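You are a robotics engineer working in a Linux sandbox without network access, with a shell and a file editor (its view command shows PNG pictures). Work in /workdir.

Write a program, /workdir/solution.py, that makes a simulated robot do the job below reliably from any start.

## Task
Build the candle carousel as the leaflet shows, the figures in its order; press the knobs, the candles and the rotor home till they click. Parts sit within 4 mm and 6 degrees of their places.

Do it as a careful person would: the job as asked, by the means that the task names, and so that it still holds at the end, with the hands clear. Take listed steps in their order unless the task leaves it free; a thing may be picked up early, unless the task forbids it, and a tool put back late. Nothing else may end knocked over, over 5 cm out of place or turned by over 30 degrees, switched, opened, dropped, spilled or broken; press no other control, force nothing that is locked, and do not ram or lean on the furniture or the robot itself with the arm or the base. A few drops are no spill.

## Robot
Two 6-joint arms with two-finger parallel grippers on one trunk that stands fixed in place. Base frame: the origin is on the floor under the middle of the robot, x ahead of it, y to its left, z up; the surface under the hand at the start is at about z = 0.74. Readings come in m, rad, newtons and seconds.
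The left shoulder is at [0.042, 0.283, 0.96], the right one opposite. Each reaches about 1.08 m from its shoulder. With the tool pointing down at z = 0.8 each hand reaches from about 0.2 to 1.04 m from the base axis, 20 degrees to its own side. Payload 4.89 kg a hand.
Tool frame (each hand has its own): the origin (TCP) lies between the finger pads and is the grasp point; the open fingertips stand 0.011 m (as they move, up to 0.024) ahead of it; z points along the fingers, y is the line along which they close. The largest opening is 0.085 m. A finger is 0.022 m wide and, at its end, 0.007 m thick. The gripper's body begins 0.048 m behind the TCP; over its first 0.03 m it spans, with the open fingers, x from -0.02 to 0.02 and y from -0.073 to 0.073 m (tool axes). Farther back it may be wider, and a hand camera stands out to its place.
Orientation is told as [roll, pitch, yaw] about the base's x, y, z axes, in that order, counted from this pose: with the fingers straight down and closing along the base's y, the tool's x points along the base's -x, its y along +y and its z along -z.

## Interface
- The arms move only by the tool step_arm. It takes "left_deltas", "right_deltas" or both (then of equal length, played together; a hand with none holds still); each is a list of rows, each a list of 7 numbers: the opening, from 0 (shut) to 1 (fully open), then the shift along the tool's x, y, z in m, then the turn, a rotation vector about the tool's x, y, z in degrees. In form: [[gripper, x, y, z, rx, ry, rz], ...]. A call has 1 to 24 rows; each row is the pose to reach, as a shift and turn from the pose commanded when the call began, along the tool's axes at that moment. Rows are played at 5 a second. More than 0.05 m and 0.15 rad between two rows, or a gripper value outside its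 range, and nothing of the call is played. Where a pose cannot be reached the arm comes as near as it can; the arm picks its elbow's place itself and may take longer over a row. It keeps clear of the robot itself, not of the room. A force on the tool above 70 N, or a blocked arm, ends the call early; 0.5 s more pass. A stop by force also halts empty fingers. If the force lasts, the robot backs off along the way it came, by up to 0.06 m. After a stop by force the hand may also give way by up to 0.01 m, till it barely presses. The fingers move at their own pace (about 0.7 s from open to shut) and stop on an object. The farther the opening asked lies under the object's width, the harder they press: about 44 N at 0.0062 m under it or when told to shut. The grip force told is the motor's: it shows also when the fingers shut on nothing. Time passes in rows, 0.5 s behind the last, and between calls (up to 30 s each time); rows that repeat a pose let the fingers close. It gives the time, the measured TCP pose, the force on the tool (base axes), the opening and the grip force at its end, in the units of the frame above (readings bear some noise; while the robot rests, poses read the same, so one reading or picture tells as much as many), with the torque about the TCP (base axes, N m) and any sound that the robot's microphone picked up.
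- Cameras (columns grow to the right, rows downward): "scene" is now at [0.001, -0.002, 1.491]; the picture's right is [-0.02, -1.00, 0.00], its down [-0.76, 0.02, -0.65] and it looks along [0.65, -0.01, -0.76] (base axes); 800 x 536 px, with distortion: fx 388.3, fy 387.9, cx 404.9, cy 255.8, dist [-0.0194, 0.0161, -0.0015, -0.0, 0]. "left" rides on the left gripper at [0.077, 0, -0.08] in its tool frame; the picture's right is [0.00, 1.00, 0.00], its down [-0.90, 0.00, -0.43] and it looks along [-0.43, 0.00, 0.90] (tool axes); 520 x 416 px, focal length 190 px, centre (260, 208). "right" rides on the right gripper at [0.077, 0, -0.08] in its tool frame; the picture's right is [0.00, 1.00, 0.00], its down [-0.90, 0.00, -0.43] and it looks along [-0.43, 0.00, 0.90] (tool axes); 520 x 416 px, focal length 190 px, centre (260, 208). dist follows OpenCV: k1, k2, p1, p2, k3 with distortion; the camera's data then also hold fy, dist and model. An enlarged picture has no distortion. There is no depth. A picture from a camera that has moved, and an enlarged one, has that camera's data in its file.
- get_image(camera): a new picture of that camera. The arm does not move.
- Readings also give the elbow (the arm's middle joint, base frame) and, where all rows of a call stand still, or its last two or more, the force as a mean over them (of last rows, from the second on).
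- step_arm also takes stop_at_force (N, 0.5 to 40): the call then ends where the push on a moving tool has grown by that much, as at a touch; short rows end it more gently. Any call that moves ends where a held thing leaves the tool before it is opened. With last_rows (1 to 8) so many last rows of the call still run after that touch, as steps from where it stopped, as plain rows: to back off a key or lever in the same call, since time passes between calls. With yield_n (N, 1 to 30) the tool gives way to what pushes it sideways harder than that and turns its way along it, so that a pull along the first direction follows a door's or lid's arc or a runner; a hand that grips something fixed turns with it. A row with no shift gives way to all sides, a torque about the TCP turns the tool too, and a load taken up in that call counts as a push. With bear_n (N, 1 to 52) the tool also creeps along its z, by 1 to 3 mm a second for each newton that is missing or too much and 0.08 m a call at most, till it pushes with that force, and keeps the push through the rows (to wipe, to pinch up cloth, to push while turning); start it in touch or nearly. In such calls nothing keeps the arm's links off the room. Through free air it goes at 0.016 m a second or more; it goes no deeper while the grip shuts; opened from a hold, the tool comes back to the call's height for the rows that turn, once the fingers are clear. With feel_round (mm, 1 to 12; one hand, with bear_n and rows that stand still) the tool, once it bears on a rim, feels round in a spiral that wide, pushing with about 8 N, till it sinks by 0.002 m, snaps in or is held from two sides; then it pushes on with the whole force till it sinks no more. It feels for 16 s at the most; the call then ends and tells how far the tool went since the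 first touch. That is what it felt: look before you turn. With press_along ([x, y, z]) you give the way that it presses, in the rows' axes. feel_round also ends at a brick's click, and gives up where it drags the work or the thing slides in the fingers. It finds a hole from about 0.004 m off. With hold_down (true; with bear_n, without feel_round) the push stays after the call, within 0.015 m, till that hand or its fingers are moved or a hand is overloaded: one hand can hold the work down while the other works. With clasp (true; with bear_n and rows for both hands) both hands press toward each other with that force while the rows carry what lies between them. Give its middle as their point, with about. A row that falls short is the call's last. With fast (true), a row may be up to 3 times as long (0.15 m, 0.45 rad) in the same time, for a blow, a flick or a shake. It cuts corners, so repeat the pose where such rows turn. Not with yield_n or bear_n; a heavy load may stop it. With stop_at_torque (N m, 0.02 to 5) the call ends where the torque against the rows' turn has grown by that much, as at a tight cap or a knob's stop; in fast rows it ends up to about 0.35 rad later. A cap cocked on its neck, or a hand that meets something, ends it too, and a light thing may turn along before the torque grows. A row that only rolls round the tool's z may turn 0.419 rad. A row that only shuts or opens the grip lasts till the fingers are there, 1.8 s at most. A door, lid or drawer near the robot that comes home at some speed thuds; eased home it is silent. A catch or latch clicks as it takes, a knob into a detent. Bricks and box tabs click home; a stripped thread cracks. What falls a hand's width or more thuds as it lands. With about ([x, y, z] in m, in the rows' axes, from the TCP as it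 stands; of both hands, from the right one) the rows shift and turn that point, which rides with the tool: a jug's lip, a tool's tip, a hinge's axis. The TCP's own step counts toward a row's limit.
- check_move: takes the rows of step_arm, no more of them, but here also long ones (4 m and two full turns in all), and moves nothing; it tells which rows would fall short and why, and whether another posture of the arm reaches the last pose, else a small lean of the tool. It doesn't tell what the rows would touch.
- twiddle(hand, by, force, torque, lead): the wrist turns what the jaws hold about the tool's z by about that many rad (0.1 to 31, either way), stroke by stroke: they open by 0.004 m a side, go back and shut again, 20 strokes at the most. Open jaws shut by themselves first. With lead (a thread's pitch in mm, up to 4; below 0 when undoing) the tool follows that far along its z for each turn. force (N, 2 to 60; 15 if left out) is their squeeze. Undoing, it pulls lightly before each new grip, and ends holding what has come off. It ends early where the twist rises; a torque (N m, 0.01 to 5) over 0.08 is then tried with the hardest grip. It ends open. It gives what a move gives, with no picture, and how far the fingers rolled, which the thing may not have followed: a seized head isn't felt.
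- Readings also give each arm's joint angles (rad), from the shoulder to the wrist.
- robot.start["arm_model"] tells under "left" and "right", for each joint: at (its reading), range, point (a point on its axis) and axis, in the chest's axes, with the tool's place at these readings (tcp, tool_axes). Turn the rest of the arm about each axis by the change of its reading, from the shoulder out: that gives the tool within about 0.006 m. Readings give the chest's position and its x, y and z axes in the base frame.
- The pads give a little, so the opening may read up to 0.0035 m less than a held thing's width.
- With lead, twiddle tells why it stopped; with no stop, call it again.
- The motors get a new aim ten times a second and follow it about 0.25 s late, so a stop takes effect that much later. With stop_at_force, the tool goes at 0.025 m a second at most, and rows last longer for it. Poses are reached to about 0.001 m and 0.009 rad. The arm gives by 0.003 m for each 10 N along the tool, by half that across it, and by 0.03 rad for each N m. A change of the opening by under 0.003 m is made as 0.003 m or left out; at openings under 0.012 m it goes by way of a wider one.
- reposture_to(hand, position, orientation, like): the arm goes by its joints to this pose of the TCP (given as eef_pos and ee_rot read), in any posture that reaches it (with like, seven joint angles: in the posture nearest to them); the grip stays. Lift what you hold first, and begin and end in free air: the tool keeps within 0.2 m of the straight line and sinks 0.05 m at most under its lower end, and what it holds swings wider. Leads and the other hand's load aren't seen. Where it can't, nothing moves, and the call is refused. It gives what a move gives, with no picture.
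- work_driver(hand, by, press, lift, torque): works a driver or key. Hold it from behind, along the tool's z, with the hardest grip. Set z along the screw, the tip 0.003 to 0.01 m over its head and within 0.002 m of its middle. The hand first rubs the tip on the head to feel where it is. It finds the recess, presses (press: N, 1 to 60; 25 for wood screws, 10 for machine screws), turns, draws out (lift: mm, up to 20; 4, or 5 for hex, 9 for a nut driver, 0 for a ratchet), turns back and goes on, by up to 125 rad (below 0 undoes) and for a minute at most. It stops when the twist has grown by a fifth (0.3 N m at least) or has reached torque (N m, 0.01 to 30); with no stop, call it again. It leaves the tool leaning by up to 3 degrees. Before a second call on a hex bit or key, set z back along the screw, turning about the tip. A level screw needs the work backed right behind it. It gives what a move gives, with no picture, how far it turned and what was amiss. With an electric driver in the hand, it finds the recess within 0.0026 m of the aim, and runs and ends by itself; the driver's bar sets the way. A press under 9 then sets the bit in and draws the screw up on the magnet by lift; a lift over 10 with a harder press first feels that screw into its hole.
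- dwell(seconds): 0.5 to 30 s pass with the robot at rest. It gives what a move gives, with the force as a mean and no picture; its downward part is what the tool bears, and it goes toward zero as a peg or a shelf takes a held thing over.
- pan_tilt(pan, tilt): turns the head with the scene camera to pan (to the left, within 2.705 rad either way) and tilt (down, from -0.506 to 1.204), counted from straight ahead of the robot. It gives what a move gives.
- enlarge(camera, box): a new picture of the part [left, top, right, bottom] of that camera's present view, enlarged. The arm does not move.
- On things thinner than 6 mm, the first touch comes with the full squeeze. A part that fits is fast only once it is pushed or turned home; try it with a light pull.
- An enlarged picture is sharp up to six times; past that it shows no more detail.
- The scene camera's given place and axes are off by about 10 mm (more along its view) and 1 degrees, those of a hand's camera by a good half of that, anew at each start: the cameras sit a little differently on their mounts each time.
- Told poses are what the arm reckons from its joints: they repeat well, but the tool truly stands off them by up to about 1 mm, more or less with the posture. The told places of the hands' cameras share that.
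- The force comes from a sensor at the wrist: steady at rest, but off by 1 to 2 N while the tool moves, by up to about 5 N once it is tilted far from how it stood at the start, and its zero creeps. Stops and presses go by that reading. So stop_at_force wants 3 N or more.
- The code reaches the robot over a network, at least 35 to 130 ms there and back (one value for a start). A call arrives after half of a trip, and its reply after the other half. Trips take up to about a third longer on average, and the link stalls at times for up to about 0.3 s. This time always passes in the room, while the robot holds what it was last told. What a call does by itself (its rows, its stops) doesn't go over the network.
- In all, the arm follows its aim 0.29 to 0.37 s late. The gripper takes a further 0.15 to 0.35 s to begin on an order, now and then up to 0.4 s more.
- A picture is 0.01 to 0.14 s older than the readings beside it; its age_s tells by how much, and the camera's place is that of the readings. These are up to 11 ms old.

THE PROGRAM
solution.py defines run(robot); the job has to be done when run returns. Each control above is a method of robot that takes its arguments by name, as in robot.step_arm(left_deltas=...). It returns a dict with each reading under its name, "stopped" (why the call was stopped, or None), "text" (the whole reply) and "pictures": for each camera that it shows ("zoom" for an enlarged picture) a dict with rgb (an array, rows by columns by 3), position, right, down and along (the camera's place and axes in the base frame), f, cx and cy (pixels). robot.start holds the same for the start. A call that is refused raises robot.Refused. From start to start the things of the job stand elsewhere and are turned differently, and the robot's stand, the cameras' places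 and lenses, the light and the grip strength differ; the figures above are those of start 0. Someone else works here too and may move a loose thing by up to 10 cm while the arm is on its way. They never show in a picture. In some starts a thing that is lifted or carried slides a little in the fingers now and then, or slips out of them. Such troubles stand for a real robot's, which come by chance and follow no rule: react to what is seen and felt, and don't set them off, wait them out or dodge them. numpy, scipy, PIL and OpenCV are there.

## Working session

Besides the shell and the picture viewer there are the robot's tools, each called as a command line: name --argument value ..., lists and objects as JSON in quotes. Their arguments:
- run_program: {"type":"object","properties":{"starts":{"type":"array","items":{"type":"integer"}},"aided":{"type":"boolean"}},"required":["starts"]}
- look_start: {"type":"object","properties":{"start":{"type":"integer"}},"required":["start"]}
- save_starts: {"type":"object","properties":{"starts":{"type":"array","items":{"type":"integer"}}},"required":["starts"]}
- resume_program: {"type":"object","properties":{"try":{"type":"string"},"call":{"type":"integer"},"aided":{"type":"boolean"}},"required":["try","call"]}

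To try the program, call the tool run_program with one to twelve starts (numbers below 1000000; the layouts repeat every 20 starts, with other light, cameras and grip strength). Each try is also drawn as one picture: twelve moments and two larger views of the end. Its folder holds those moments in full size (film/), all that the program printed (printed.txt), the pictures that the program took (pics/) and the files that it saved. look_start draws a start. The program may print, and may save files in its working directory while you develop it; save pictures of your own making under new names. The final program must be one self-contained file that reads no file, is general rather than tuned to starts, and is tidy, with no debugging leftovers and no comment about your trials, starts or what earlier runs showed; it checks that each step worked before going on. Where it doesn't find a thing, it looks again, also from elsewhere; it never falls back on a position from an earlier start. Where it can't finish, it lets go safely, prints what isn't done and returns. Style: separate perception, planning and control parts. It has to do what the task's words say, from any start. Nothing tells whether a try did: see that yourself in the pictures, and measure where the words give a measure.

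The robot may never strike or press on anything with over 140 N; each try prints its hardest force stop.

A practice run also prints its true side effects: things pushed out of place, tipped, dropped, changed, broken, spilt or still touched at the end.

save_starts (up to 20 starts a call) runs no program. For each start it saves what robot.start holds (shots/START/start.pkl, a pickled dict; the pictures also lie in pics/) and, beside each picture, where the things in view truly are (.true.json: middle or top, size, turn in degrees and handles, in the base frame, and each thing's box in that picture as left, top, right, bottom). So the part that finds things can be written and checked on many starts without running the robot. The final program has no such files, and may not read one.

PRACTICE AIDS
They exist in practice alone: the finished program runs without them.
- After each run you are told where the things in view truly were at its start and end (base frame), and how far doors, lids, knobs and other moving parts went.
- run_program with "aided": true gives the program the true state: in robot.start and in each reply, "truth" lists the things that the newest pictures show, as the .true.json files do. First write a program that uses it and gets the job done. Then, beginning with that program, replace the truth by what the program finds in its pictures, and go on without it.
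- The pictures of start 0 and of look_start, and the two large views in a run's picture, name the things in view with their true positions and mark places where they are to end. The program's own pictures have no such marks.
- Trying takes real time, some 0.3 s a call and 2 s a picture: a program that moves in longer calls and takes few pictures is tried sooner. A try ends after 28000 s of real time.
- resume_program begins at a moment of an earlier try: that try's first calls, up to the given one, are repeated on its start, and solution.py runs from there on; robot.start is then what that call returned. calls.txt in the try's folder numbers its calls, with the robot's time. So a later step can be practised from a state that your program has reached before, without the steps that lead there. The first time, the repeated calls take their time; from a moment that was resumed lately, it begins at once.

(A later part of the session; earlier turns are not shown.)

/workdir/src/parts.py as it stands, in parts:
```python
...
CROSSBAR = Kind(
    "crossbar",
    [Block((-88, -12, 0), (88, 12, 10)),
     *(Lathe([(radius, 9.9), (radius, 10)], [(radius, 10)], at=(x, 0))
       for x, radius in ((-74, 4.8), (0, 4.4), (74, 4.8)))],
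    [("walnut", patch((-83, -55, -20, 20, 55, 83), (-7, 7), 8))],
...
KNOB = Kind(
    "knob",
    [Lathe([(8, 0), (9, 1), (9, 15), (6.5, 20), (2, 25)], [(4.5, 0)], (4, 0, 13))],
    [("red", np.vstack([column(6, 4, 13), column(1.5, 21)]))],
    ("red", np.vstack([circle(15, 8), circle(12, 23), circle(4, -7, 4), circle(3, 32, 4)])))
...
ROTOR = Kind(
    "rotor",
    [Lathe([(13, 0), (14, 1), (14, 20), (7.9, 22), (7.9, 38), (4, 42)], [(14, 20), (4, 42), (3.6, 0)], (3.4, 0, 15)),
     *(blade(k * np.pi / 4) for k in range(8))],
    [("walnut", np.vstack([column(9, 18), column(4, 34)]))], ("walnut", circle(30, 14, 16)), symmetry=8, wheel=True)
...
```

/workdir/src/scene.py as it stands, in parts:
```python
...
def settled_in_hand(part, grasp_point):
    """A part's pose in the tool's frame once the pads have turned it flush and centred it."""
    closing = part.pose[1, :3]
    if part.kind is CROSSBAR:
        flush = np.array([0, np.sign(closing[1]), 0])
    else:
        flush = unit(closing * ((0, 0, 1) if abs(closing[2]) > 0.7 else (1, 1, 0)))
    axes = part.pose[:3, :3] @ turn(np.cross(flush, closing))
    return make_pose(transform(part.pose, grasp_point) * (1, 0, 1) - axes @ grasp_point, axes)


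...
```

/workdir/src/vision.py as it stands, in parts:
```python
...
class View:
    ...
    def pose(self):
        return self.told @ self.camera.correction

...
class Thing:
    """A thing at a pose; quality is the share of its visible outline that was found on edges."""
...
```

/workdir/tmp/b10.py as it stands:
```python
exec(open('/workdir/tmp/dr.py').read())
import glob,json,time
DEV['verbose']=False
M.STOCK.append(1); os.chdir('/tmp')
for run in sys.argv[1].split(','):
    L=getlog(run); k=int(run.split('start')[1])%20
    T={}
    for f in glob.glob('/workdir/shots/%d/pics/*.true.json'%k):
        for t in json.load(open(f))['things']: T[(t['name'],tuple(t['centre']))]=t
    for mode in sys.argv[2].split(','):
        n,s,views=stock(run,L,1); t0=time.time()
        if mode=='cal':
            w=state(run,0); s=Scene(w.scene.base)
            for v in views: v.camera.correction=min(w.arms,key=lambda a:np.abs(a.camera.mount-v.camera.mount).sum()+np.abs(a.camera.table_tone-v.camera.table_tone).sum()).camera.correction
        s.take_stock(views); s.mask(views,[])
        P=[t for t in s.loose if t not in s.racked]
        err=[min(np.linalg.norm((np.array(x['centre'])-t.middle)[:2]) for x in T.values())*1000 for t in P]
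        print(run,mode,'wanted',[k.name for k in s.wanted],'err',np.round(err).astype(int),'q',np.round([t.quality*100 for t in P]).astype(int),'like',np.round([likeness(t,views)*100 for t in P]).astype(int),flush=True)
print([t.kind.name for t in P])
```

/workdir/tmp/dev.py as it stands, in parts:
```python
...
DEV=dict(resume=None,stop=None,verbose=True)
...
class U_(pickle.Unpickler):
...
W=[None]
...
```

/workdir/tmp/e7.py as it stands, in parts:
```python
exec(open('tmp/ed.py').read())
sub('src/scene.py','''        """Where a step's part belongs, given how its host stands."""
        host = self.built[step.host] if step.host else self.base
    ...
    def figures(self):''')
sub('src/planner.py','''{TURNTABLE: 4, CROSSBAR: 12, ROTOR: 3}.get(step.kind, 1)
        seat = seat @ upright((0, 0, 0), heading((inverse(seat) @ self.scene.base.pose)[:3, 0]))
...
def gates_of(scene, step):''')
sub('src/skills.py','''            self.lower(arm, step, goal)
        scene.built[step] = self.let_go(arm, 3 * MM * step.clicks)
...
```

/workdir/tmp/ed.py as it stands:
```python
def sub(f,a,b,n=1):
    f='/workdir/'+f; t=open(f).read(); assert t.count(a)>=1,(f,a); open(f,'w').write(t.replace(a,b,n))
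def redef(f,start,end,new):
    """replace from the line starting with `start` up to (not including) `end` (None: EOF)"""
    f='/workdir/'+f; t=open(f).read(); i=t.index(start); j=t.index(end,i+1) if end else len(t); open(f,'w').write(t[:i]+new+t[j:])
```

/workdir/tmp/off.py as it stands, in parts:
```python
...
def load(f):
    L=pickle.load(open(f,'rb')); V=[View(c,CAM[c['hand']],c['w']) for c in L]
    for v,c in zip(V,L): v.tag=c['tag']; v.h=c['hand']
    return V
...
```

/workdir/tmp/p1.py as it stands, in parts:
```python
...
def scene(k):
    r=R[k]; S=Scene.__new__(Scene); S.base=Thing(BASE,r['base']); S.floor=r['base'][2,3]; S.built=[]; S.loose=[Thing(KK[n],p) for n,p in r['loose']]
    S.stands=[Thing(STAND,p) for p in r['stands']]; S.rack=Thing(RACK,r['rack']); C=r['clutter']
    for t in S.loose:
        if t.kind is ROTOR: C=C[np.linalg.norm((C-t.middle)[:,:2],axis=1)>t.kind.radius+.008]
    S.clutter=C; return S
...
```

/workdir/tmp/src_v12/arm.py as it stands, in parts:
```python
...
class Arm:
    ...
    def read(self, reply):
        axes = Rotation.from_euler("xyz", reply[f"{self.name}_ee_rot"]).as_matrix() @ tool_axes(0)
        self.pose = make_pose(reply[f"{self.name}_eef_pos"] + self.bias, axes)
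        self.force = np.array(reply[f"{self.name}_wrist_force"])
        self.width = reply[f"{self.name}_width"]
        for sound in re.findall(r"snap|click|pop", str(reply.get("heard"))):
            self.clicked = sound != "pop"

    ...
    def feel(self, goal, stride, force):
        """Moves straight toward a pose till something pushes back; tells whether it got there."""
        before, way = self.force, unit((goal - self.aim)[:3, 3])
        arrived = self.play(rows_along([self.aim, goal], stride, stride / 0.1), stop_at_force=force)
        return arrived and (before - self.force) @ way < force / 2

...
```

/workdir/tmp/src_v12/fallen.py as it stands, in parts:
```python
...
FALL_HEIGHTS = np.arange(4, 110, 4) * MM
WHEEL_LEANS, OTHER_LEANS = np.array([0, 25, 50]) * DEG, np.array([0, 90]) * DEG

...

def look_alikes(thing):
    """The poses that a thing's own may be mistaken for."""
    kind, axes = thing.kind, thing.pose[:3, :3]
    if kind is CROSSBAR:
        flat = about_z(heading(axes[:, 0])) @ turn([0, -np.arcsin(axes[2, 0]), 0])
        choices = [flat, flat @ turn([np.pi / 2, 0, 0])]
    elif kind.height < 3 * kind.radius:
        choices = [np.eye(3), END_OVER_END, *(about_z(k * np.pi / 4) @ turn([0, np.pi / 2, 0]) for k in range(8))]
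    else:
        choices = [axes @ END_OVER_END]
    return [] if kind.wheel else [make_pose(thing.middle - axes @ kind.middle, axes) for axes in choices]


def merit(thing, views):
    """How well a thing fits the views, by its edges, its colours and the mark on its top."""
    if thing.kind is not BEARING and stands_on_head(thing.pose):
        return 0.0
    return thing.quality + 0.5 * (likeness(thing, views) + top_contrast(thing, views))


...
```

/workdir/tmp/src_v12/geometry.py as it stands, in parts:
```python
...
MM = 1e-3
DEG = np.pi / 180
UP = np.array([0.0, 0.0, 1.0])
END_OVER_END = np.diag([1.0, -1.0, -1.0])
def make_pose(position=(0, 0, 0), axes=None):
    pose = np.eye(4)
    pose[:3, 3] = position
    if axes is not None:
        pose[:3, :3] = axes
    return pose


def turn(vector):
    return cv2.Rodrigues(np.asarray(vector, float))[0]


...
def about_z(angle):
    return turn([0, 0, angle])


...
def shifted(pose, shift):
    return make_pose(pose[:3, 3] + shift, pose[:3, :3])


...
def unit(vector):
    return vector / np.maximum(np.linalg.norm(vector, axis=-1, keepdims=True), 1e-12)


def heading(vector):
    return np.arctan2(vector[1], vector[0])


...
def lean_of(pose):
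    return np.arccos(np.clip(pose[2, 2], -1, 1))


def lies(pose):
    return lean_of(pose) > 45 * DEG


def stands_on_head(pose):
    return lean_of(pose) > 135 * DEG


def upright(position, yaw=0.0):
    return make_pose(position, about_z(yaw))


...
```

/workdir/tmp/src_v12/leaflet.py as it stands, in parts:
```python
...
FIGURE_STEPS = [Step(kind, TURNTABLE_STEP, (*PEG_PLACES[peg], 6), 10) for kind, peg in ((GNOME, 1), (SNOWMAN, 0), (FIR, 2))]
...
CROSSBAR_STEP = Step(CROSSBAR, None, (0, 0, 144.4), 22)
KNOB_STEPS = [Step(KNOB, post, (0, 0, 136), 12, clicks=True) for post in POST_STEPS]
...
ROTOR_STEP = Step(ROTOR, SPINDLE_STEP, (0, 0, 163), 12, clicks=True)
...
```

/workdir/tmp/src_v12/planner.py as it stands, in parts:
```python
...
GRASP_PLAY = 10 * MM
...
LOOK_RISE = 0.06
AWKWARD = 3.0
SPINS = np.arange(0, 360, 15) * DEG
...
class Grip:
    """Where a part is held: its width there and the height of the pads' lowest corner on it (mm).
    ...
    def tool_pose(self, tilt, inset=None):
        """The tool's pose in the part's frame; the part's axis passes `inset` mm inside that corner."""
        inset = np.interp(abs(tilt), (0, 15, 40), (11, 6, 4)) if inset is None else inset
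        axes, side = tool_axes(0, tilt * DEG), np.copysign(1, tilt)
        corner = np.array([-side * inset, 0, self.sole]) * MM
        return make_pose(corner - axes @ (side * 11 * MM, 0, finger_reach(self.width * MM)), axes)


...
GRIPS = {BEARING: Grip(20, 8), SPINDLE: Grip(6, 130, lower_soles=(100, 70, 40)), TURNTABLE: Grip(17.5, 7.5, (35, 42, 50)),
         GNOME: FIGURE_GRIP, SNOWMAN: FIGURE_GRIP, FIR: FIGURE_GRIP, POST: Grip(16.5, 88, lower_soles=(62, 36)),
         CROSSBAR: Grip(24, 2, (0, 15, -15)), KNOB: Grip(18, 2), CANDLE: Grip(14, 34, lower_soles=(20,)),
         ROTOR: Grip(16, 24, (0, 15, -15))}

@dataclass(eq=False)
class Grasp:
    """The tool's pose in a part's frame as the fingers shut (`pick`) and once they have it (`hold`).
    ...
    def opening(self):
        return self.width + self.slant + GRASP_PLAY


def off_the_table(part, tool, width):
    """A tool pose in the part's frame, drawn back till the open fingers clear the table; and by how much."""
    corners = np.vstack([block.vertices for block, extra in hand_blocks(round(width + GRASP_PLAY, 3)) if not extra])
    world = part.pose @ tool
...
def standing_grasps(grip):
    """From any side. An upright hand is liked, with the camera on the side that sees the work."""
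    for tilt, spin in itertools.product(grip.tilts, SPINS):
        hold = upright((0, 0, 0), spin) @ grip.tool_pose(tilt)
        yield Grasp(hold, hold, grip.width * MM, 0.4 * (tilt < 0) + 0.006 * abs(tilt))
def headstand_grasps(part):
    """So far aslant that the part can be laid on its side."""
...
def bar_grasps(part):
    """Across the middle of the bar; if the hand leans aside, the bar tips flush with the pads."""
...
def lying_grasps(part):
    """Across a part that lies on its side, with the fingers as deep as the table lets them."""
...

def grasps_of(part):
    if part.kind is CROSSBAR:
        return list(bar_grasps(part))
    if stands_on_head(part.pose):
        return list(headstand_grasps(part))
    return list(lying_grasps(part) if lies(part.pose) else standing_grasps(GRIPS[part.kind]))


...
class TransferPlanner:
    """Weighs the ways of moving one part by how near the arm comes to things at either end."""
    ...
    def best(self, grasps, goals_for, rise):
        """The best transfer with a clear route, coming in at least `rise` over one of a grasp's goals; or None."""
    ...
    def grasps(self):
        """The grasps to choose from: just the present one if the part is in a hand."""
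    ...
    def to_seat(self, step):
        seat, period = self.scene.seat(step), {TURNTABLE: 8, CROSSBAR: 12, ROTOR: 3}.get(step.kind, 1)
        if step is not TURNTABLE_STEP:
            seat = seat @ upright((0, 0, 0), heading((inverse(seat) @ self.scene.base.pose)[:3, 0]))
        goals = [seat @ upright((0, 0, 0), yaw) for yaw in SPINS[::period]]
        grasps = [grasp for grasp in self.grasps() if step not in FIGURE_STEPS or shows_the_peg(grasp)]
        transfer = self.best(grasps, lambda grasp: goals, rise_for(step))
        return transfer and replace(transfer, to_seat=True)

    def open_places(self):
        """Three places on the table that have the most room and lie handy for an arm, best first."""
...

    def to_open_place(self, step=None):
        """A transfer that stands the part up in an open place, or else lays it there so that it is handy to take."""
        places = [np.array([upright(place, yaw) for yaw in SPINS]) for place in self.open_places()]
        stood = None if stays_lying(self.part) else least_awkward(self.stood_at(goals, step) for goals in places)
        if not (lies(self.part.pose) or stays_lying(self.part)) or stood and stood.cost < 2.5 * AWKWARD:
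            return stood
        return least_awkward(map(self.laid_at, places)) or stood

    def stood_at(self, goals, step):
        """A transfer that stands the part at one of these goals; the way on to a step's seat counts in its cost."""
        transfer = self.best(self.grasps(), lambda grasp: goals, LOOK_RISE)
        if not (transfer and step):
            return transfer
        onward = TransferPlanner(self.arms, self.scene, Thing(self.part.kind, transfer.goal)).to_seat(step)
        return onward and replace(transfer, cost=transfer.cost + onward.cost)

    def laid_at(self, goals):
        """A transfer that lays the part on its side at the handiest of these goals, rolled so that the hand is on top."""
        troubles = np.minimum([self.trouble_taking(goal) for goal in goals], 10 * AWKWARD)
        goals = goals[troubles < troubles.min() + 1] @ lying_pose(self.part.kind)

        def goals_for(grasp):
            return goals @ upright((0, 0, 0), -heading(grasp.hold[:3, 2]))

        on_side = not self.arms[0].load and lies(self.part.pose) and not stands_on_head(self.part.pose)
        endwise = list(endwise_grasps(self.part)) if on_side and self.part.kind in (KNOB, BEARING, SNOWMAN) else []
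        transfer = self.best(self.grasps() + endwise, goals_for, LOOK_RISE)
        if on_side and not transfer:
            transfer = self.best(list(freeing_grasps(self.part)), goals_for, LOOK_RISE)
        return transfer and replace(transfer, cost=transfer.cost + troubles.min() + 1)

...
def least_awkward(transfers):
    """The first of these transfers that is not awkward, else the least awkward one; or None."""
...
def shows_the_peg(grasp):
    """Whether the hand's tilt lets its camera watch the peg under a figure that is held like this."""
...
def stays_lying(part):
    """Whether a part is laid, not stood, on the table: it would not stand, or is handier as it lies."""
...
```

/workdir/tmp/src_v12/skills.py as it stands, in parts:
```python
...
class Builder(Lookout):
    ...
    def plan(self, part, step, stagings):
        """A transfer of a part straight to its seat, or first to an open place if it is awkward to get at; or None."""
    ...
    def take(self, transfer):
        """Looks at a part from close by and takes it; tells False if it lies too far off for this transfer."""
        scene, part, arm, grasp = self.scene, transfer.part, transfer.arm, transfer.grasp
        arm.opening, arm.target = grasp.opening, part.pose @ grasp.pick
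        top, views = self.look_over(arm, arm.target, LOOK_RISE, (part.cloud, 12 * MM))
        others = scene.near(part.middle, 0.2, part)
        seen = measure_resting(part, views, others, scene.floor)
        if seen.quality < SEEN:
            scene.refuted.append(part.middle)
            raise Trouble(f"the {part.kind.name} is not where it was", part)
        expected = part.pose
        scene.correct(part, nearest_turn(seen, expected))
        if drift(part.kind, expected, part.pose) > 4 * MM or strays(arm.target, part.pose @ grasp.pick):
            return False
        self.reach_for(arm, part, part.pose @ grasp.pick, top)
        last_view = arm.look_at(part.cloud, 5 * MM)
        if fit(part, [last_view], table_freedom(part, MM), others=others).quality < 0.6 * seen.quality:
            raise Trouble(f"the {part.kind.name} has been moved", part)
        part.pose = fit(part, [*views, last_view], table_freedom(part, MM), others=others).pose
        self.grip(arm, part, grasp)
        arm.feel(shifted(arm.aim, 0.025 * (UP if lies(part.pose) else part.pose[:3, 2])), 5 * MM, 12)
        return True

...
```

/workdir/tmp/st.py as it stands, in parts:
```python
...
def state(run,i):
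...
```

View /workdir/tmp/a.png

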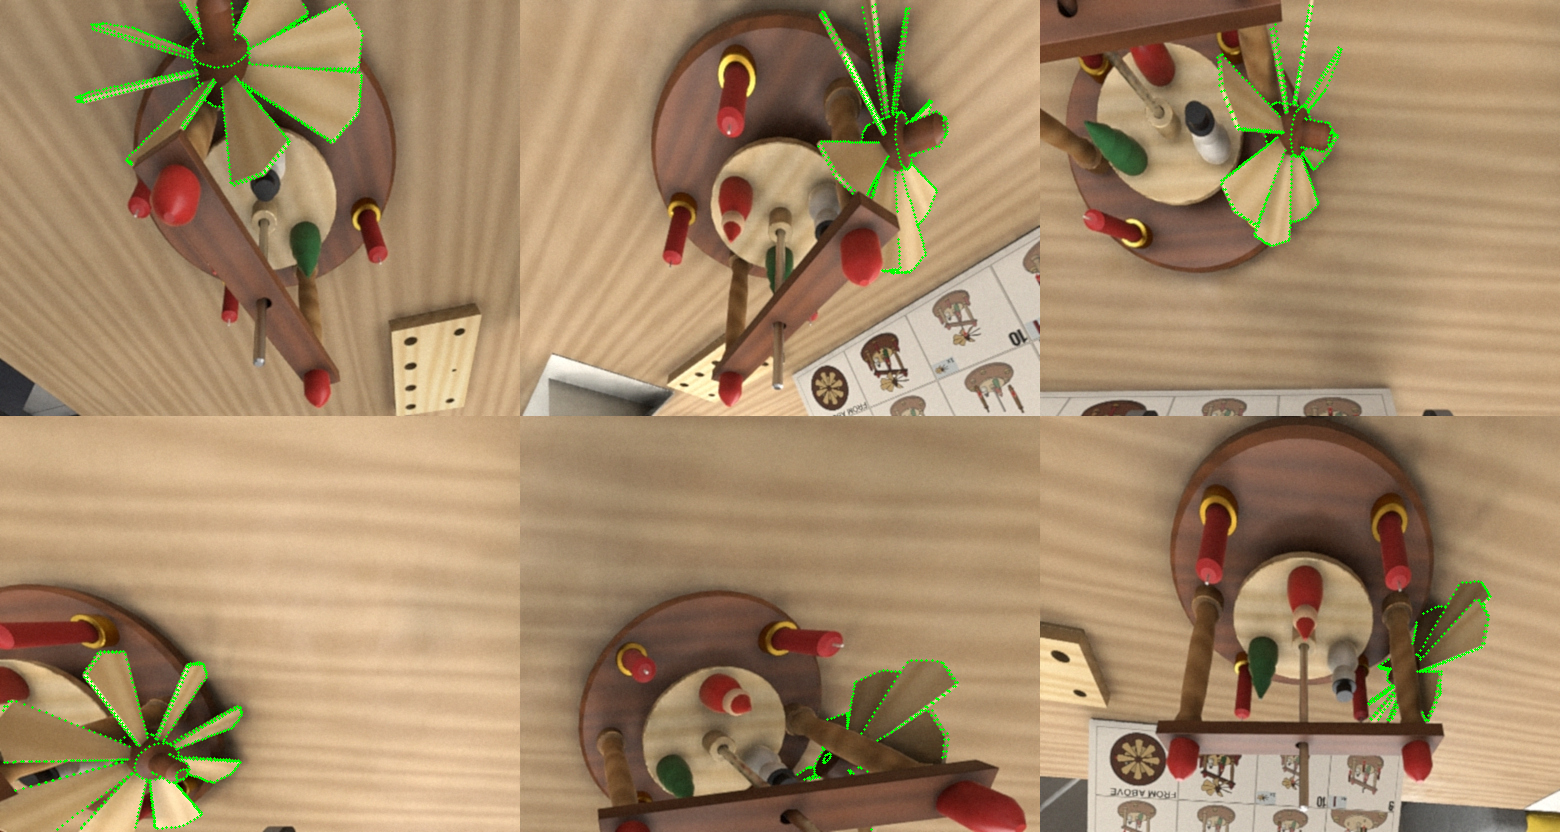

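```bash
cd /workdir; cat > tmp/e.py <<'E'
exec(open('/workdir/tmp/ed.py').read())
redef('src/fallen.py','def look_alikes(thing):','def merit(','''def tipped_all_round(*leans):
    return [about_z(yaw * DEG) @ turn([0, lean * DEG, 0]) for lean in leans for yaw in range(0, 360, 45)]


def look_alikes(thing):
    """The poses that a thing's own may be mistaken for."""
    kind, axes = thing.kind, thing.pose[:3, :3]
    if kind is CROSSBAR:
        flat = about_z(heading(axes[:, 0])) @ turn([0, -np.arcsin(axes[2, 0]), 0])
        choices = [flat, flat @ turn([np.pi / 2, 0, 0])]
    elif kind.wheel:
        choices = [np.eye(3), *tipped_all_round(30, 60)] if thing.quality < 0.6 else []
    elif kind.height < 3 * kind.radius:
        choices = [np.eye(3), END_OVER_END, *tipped_all_round(90)]
    else:
        choices = [axes @ END_OVER_END]
    return [make_pose(thing.middle - axes @ kind.middle, axes) for axes in choices]


''')
sub('src/fallen.py','np.array([0, 25, 50]) * DEG','np.array([0, 30, 60]) * DEG')
redef('src/planner.py','def grasps_of(part):','@dataclass(eq=False)\nclass Transfer:','''def prying_grasps(part):
    """From more sides and more aslant, for a part that stands close beside something."""
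    grip = GRIPS[part.kind]
    for sole, tilt, spin in itertools.product((grip.sole, grip.sole + 5), range(-60, 61, 15), np.arange(0, 360, 7.5)):
        hold = upright((0, 0, 0), spin * DEG) @ replace(grip, sole=sole).tool_pose(tilt)
        yield Grasp(hold, hold, grip.width * MM, 0.5 + 0.01 * abs(tilt) + 0.1 * (sole - grip.sole))


def rough_bar_grasps(part):
    """Anywhere along a bar, and by its faces if it stands on its edge: good only for laying it out."""
    grip, underside, side = GRIPS[CROSSBAR], np.eye(4), np.sign(part.pose[2, 1])
    if is_on_edge(part):
        grip, underside = Grip(10, 6), make_pose(np.array([0, -12 * side, 5]) * MM, turn([-side * np.pi / 2, 0, 0]))
    for along, tilt, spin in itertools.product(range(-60, 61, 20), range(-45, 46, 15), (0, np.pi)):
        hold = underside @ upright((along * MM, 0, 0), spin) @ grip.tool_pose(tilt)
        yield Grasp(hold, hold, grip.width * MM, 0.5 + 0.01 * abs(tilt) + 0.02 * abs(along))


def is_on_edge(part):
    return part.kind is CROSSBAR and abs(part.pose[2, 1]) > abs(part.pose[2, 2])


def is_on_side(part):
    """Whether a slim, round part lies."""
    return lies(part.pose) and not part.kind.symmetry


def grasps_of(part):
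    if part.kind is CROSSBAR:
        return [] if is_on_edge(part) else list(bar_grasps(part))
    if stands_on_head(part.pose):
        return list(headstand_grasps(part))
    return list(lying_grasps(part) if is_on_side(part) else standing_grasps(GRIPS[part.kind]))


def stance(kind, grasp):
    """How a part is stood on the table: upright, but a bar that is held by its faces so far aslant that it falls flat."""
    if not (kind is CROSSBAR and grasp.is_endwise):
        return np.eye(4)
    axes = turn([-np.sign(grasp.hold[1, 2]) * 50 * DEG, 0, 0])
    return make_pose(-UP * (kind.cloud @ axes[2]).min(), axes)


''')
sub('src/planner.py','''        return self.width + self.slant + GRASP_PLAY
''','''        return self.width + self.slant + GRASP_PLAY

    @property
    def is_endwise(self):
        return abs(self.hold[2, 1]) > 0.7
''')
sub('src/planner.py','''        grasps = [grasp for grasp in self.grasps() if step not in FIGURE_STEPS or shows_the_peg(grasp)]
''','''        grasps = [grasp for grasp in self.grasps()
                  if not grasp.is_endwise and (step not in FIGURE_STEPS or shows_the_peg(grasp))]
''')
redef('src/planner.py','    def to_open_place(self, step=None):','    def laid_at','''    def to_open_place(self, step=None):
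        """A transfer that stands the part up in an open place, or else lays it there so that it is handy to take."""
        part, places = self.part, [np.array([upright(place, yaw) for yaw in SPINS]) for place in self.open_places()]

        def stood_by(grasps):
            return least_awkward(self.stood_at(goals, grasps, step) for goals in places)

        stood = None if stays_lying(part) else stood_by(self.grasps())
        if is_on_side(part) or stays_lying(part):
            return stood if stood and stood.cost < 2.5 * AWKWARD else least_awkward(map(self.laid_at, places)) or stood
        if stood or self.arms[0].load:
            return stood
        return stood_by(list(rough_bar_grasps(part) if part.kind is CROSSBAR else prying_grasps(part)))

    def stood_at(self, goals, grasps, step):
        """A transfer that stands the part at one of these goals; the way on to a step's seat counts in its cost."""
        transfer = self.best(grasps, lambda grasp: goals @ stance(self.part.kind, grasp), LOOK_RISE)
        if not (transfer and step) or lies(transfer.goal):
            return transfer
        onward = TransferPlanner(self.arms, self.scene, Thing(self.part.kind, transfer.goal)).to_seat(step)
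        return onward and replace(transfer, cost=transfer.cost + onward.cost)

''')
sub('src/skills.py','''        arm.feel(shifted(arm.aim, 0.025 * (UP if lies(part.pose) else part.pose[:3, 2])), 5 * MM, 12)
''','''        way = UP if is_on_side(part) or is_on_edge(part) else part.pose[:3, 2]
        arm.feel(shifted(arm.aim, way * (0.04 if part.kind.wheel else 0.025)), 5 * MM, 12)
''')
sub('src/scene.py','''    if part.kind is CROSSBAR:
        flush = np.array([0, np.sign(closing[1]), 0])
    else:
        flush = unit(closing * ((0, 0, 1) if abs(closing[2]) > 0.7 else (1, 1, 0)))
''','''    flush = unit(closing * ((0, 0, 1) if abs(closing[2]) > 0.7 else (part.kind is not CROSSBAR, 1, 0)))
''')
E
python tmp/e.py; ./mk "DEV['keys']=('Trouble','Error','NOT','END','TOP','WANTED','Not done'); DEV['maxrec']=14"; grep -n "pads = \|settled_in_hand" src/skills.py; (python tmp/d9.py 042_start68 "(7,)" > tmp/o1.txt 2>&1 &  python tmp/d9.py 042_start63 "(10,)" > tmp/o2.txt 2>&1; wait); cat tmp/o1.txt tmp/o2.txt
cat > tmp/e6.py <<'E'
exec(open('/workdir/tmp/dr.py').read())
DEV['verbose']=False
for run,st,k,kind,step in (('042_start68','r8',7,CROSSBAR,CROSSBAR_STEP),('042_start63','r9',10,ROTOR,ROTOR_STEP),('042_start69','r8',None,KNOB,KNOB_STEPS[0])):
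    w=state(run,st)
    if k: w.scene=U_(open('/workdir/tmp/sc_%s_%d.pkl'%(run,k),'rb')).load()
    W[0]=w; s=w.scene; t0=time.time()
    for a in w.arms: a.load=None
    part=[p for p in s.loose if p.kind is kind][0]
    if step in s.built: step=KNOB_STEPS[1]
    r=w.plan(part,step,0); print(run,(part.middle*1000).round(),r and (r.goal[:3,3].round(3),lean_of(r.goal)/DEG,r.grasp.hold[:3,3]*1000),'%.0f s'%(time.time()-t0))
E
python tmp/e6.py
```

```text
3134 lines
237:        pads = transform(inverse(part.pose) @ arm.pose, UP * 15 * MM)
239:        arm.load = Thing(part.kind, settled_in_hand(held, UP * np.clip(pads[2], 0, part.kind.height)))
7 1080 24 ['crossbar [535.  -0. 785.] lean 98 head 109 q0.90 col -0.00 merit 0.90'] 17
10 1360 28 ['rotor [675. 185. 813.] lean 70 head 72 q0.86 col 0.00 merit 0.86'] 36
[0]  plan crossbar left pick -67/22/8 place -120/-0/-40 cost 1.3 STAGING
042_start68 [535.  -0. 785.] (array([0.7, 0.2, 0.7]), np.float64(50.0), array([  0. , -18.2,   5. ])) 2 s
[0]  plan rotor left pick 62/-53/-28 place 53/15/-1 cost 0.5 
042_start63 [675. 185. 813.] (array([0.7, 0.1, 0.9]), np.float64(0.5771618770499539), array([-1.6,  0. , 50.2])) 0 s
[0]  plan knob left pick -29/45/-0 place -53/45/0 cost 4.4 STAGING
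042_start69 [610.  57. 770.] (array([0.4, 0. , 0.7]), np.float64(0.0), array([12.3, -5.1, 31.8])) 9 s
```

```bash
cd /workdir; (timeout 560 python tmp/b10.py 043_start62,043_start64,043_start65,043_start66,043_start71,043_start72,043_start73,043_start74,042_start63,042_start68,042_start69,042_start70,041_start54,041_start55,041_start56,041_start57,041_start58,041_start59,041_start60,041_start61,036_start47 raw,cal > tmp/o1.txt 2>&1 & timeout 560 python tmp/a6.py 024_start3,024_start6,024_start15,024_start18 > tmp/o2.txt 2>&1; wait); cut -c1-170 tmp/o1.txt; grep -c . tmp/o2.txt; grep WRONG tmp/o2.txt | cut -c1-170; tail -3 tmp/o2.txt | cut -c1-200
```

```text
043_start62 raw wanted [] err [2 2 2 2 1 1 2 2 2] q [91 96 86 86 75 82 93 93 89] like [81 90 50 65 62 51 77 73 80]
043_start62 cal wanted [] err [2 1 2 2 1 1 1 2 1] q [89 97 86 84 76 82 91 95 90] like [79 90 50 64 64 51 76 76 80]
043_start64 raw wanted [] err [2 2 2 1 2 2 1 1 2] q [97 98 91 86 78 79 94 98 86] like [85 85 58 49 70 51 80 77 74]
043_start64 cal wanted [] err [2 2 2 1 2 1 1 1 1] q [94 97 89 83 78 75 95 97 81] like [82 85 57 47 70 49 81 75 71]
043_start65 raw wanted [] err [0 0 1 1 2 1 1 1 1] q [ 92  97  92  89  77  77  96 100  88] like [80 89 55 70 64 51 82 81 78]
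043_start65 cal wanted [] err [0 1 0 1 1 1 1 1 1] q [90 98 92 88 76 75 94 98 85] like [78 90 54 70 62 50 80 79 75]
043_start66 raw wanted [] err [  7   8   7   7   7   8 309   9   7] q [62 59 69 76 44 67 78 59 59] like [38 47 34 53 30 35 40 36 40]
043_start66 cal wanted [] err [1 2 2 3 4 4 3 3 2] q [71 74 79 69 54 66 76 65 61] like [59 69 44 47 39 37 51 50 49]
043_start71 raw wanted [] err [1 1 1 1 1 1 1 2 0] q [95 98 88 92 83 85 96 96 79] like [81 91 50 77 68 55 80 78 65]
043_start71 cal wanted [] err [1 1 2 2 2 2 2 2 1] q [86 90 86 89 71 81 93 86 76] like [73 83 49 74 59 51 78 69 62]
043_start72 raw wanted [] err [1 1 1 1 2 1 1 2 1] q [92 98 89 80 73 74 89 86 84] like [82 89 52 60 63 53 77 71 76]
043_start72 cal wanted [] err [2 1 2 1 1 0 0 1 0] q [88 98 90 75 67 69 85 81 80] like [78 89 52 61 56 49 73 67 74]
043_start73 raw wanted [] err [1 1 1 2 2 2 2 3 2] q [91 98 84 78 75 72 93 96 77] like [67 89 46 66 59 49 81 74 66]
043_start73 cal wanted [] err [1 0 0 2 2 2 2 3 2] q [92 96 85 76 75 72 91 95 76] like [68 88 46 65 59 48 79 74 66]
043_start74 raw wanted [] err [0 1 1 1 1 1 1 1 1] q [93 94 86 84 77 74 91 94 85] like [82 89 50 59 49 48 80 76 72]
043_start74 cal wanted [] err [1 1 2 0 1 1 1 1 1] q [92 87 86 84 75 72 92 91 85] like [81 83 50 58 47 47 81 73 72]
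042_start63 raw wanted [] err [1 1 0 1 1 0 1 1 1] q [96 98 88 88 76 76 93 93 85] like [85 91 46 73 65 49 84 80 74]
042_start63 cal wanted [] err [1 1 0 1 1 0 1 0 1] q [96 97 86 87 75 77 88 91 85] like [85 91 46 71 64 50 80 78 73]
042_start68 raw wanted [] err [1 1 1 1 2 1 1 1 1] q [93 97 89 90 84 83 99 97 84] like [72 94 54 71 73 50 88 83 77]
042_start68 cal wanted [] err [2 1 2 1 1 1 1 1 1] q [91 97 88 88 83 82 98 96 85] like [71 93 53 68 72 50 87 83 76]
042_start69 raw wanted [] err [2 1 2 1 2 2 1 2 1] q [94 98 88 90 86 85 97 94 87] like [81 87 56 71 74 58 88 81 78]
042_start69 cal wanted [] err [2 2 2 2 3 2 2 3 2] q [88 92 86 87 86 84 90 93 83] like [76 82 54 68 74 58 82 80 73]
042_start70 raw wanted [] err [2 1 1 3 2 1 2 2 2] q [94 96 87 80 77 71 95 86 78] like [84 89 50 63 65 46 85 65 69]
042_start70 cal wanted [] err [1 1 0 2 1 1 1 2 2] q [90 93 83 77 72 72 84 86 76] like [80 87 48 60 60 47 75 63 66]
041_start54 raw wanted [] err [1 1 1 1 0 1 1 0 1] q [92 97 89 83 72 73 90 91 80] like [78 93 50 55 48 50 80 74 66]
44
start3 2 candle q0.75 l0.48 err [ -2.4 -47.4  -2.2] tilt 0/0 z38 9s WRONG
start6 2 candle q0.68 l0.38 err [  8.7 -42.8  -0. ] tilt 0/0 z38 10s WRONG
start6 4 spindle q0.65 l0.34 err [5.8 2.3 3.2] tilt 91/92 z6 6s WRONG
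start6 5 gnome NONE WRONG [([0.929, -0.341, 0.791], 0), ([0.974, -0.307, 0.749], 100)]
start6 7 post q0.62 l0.43 err [5.8 0.8 1.8] tilt 92/90 z8 6s WRONG
start6 8 snowman q0.56 l0.28 err [5.5 3.  1.3] tilt 0/0 z43 10s WRONG
start6 9 rotor q0.55 l0.45 err [6.3 1.1 0.5] tilt 0/0 z21 43s WRONG
start6 10 candle q0.72 l0.57 err [ 4.2  3.3 -0.7] tilt 91/90 z7 9s WRONG
start15 2 candle q0.79 l0.51 err [-12.9 -45.1   1.3] tilt 0/0 z38 8s WRONG
start18 2 candle q0.80 l0.49 err [ -8.2 -44.6   0.2] tilt 0/0 z38 6s WRONG
start18 4 spindle NONE WRONG [([0.761, -0.159, 0.833], 2)]
start18 11 crossbar NONE WRONG [([0.601, 0.076, 0.777], 0)]
start18 13 turntable q0.73 l0.44 err [1.2 0.2 0.2] tilt 0/0 z12 22s 
start18 14 candle q0.83 l0.53 err [-0.6  2.   0.1] tilt 0/0 z38 7s 
12 of 43
```

```bash
cd /workdir && ls && wc -l src/*.py solution.py && cat mk
```

```text
build.py
mk
pics
runs
shots
solution.py
src
start0
stock_1.pkl
tmp
   149 src/arm.py
   127 src/fallen.py
    99 src/geometry.py
   108 src/job.py
    66 src/kinematics.py
    31 src/leaflet.py
   170 src/parts.py
   608 src/planner.py
   436 src/scene.py
   269 src/search.py
   174 src/shapes.py
   446 src/skills.py
   311 src/vision.py
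  3162 solution.py
  6156 total
#!/bin/bash
# ./mk [python overrides]: dev build
cd /workdir; echo "$1" > tmp/over.py; python build.py tmp/dev.py tmp/over.py && python -c "import ast;ast.parse(open('solution.py').read())"
```

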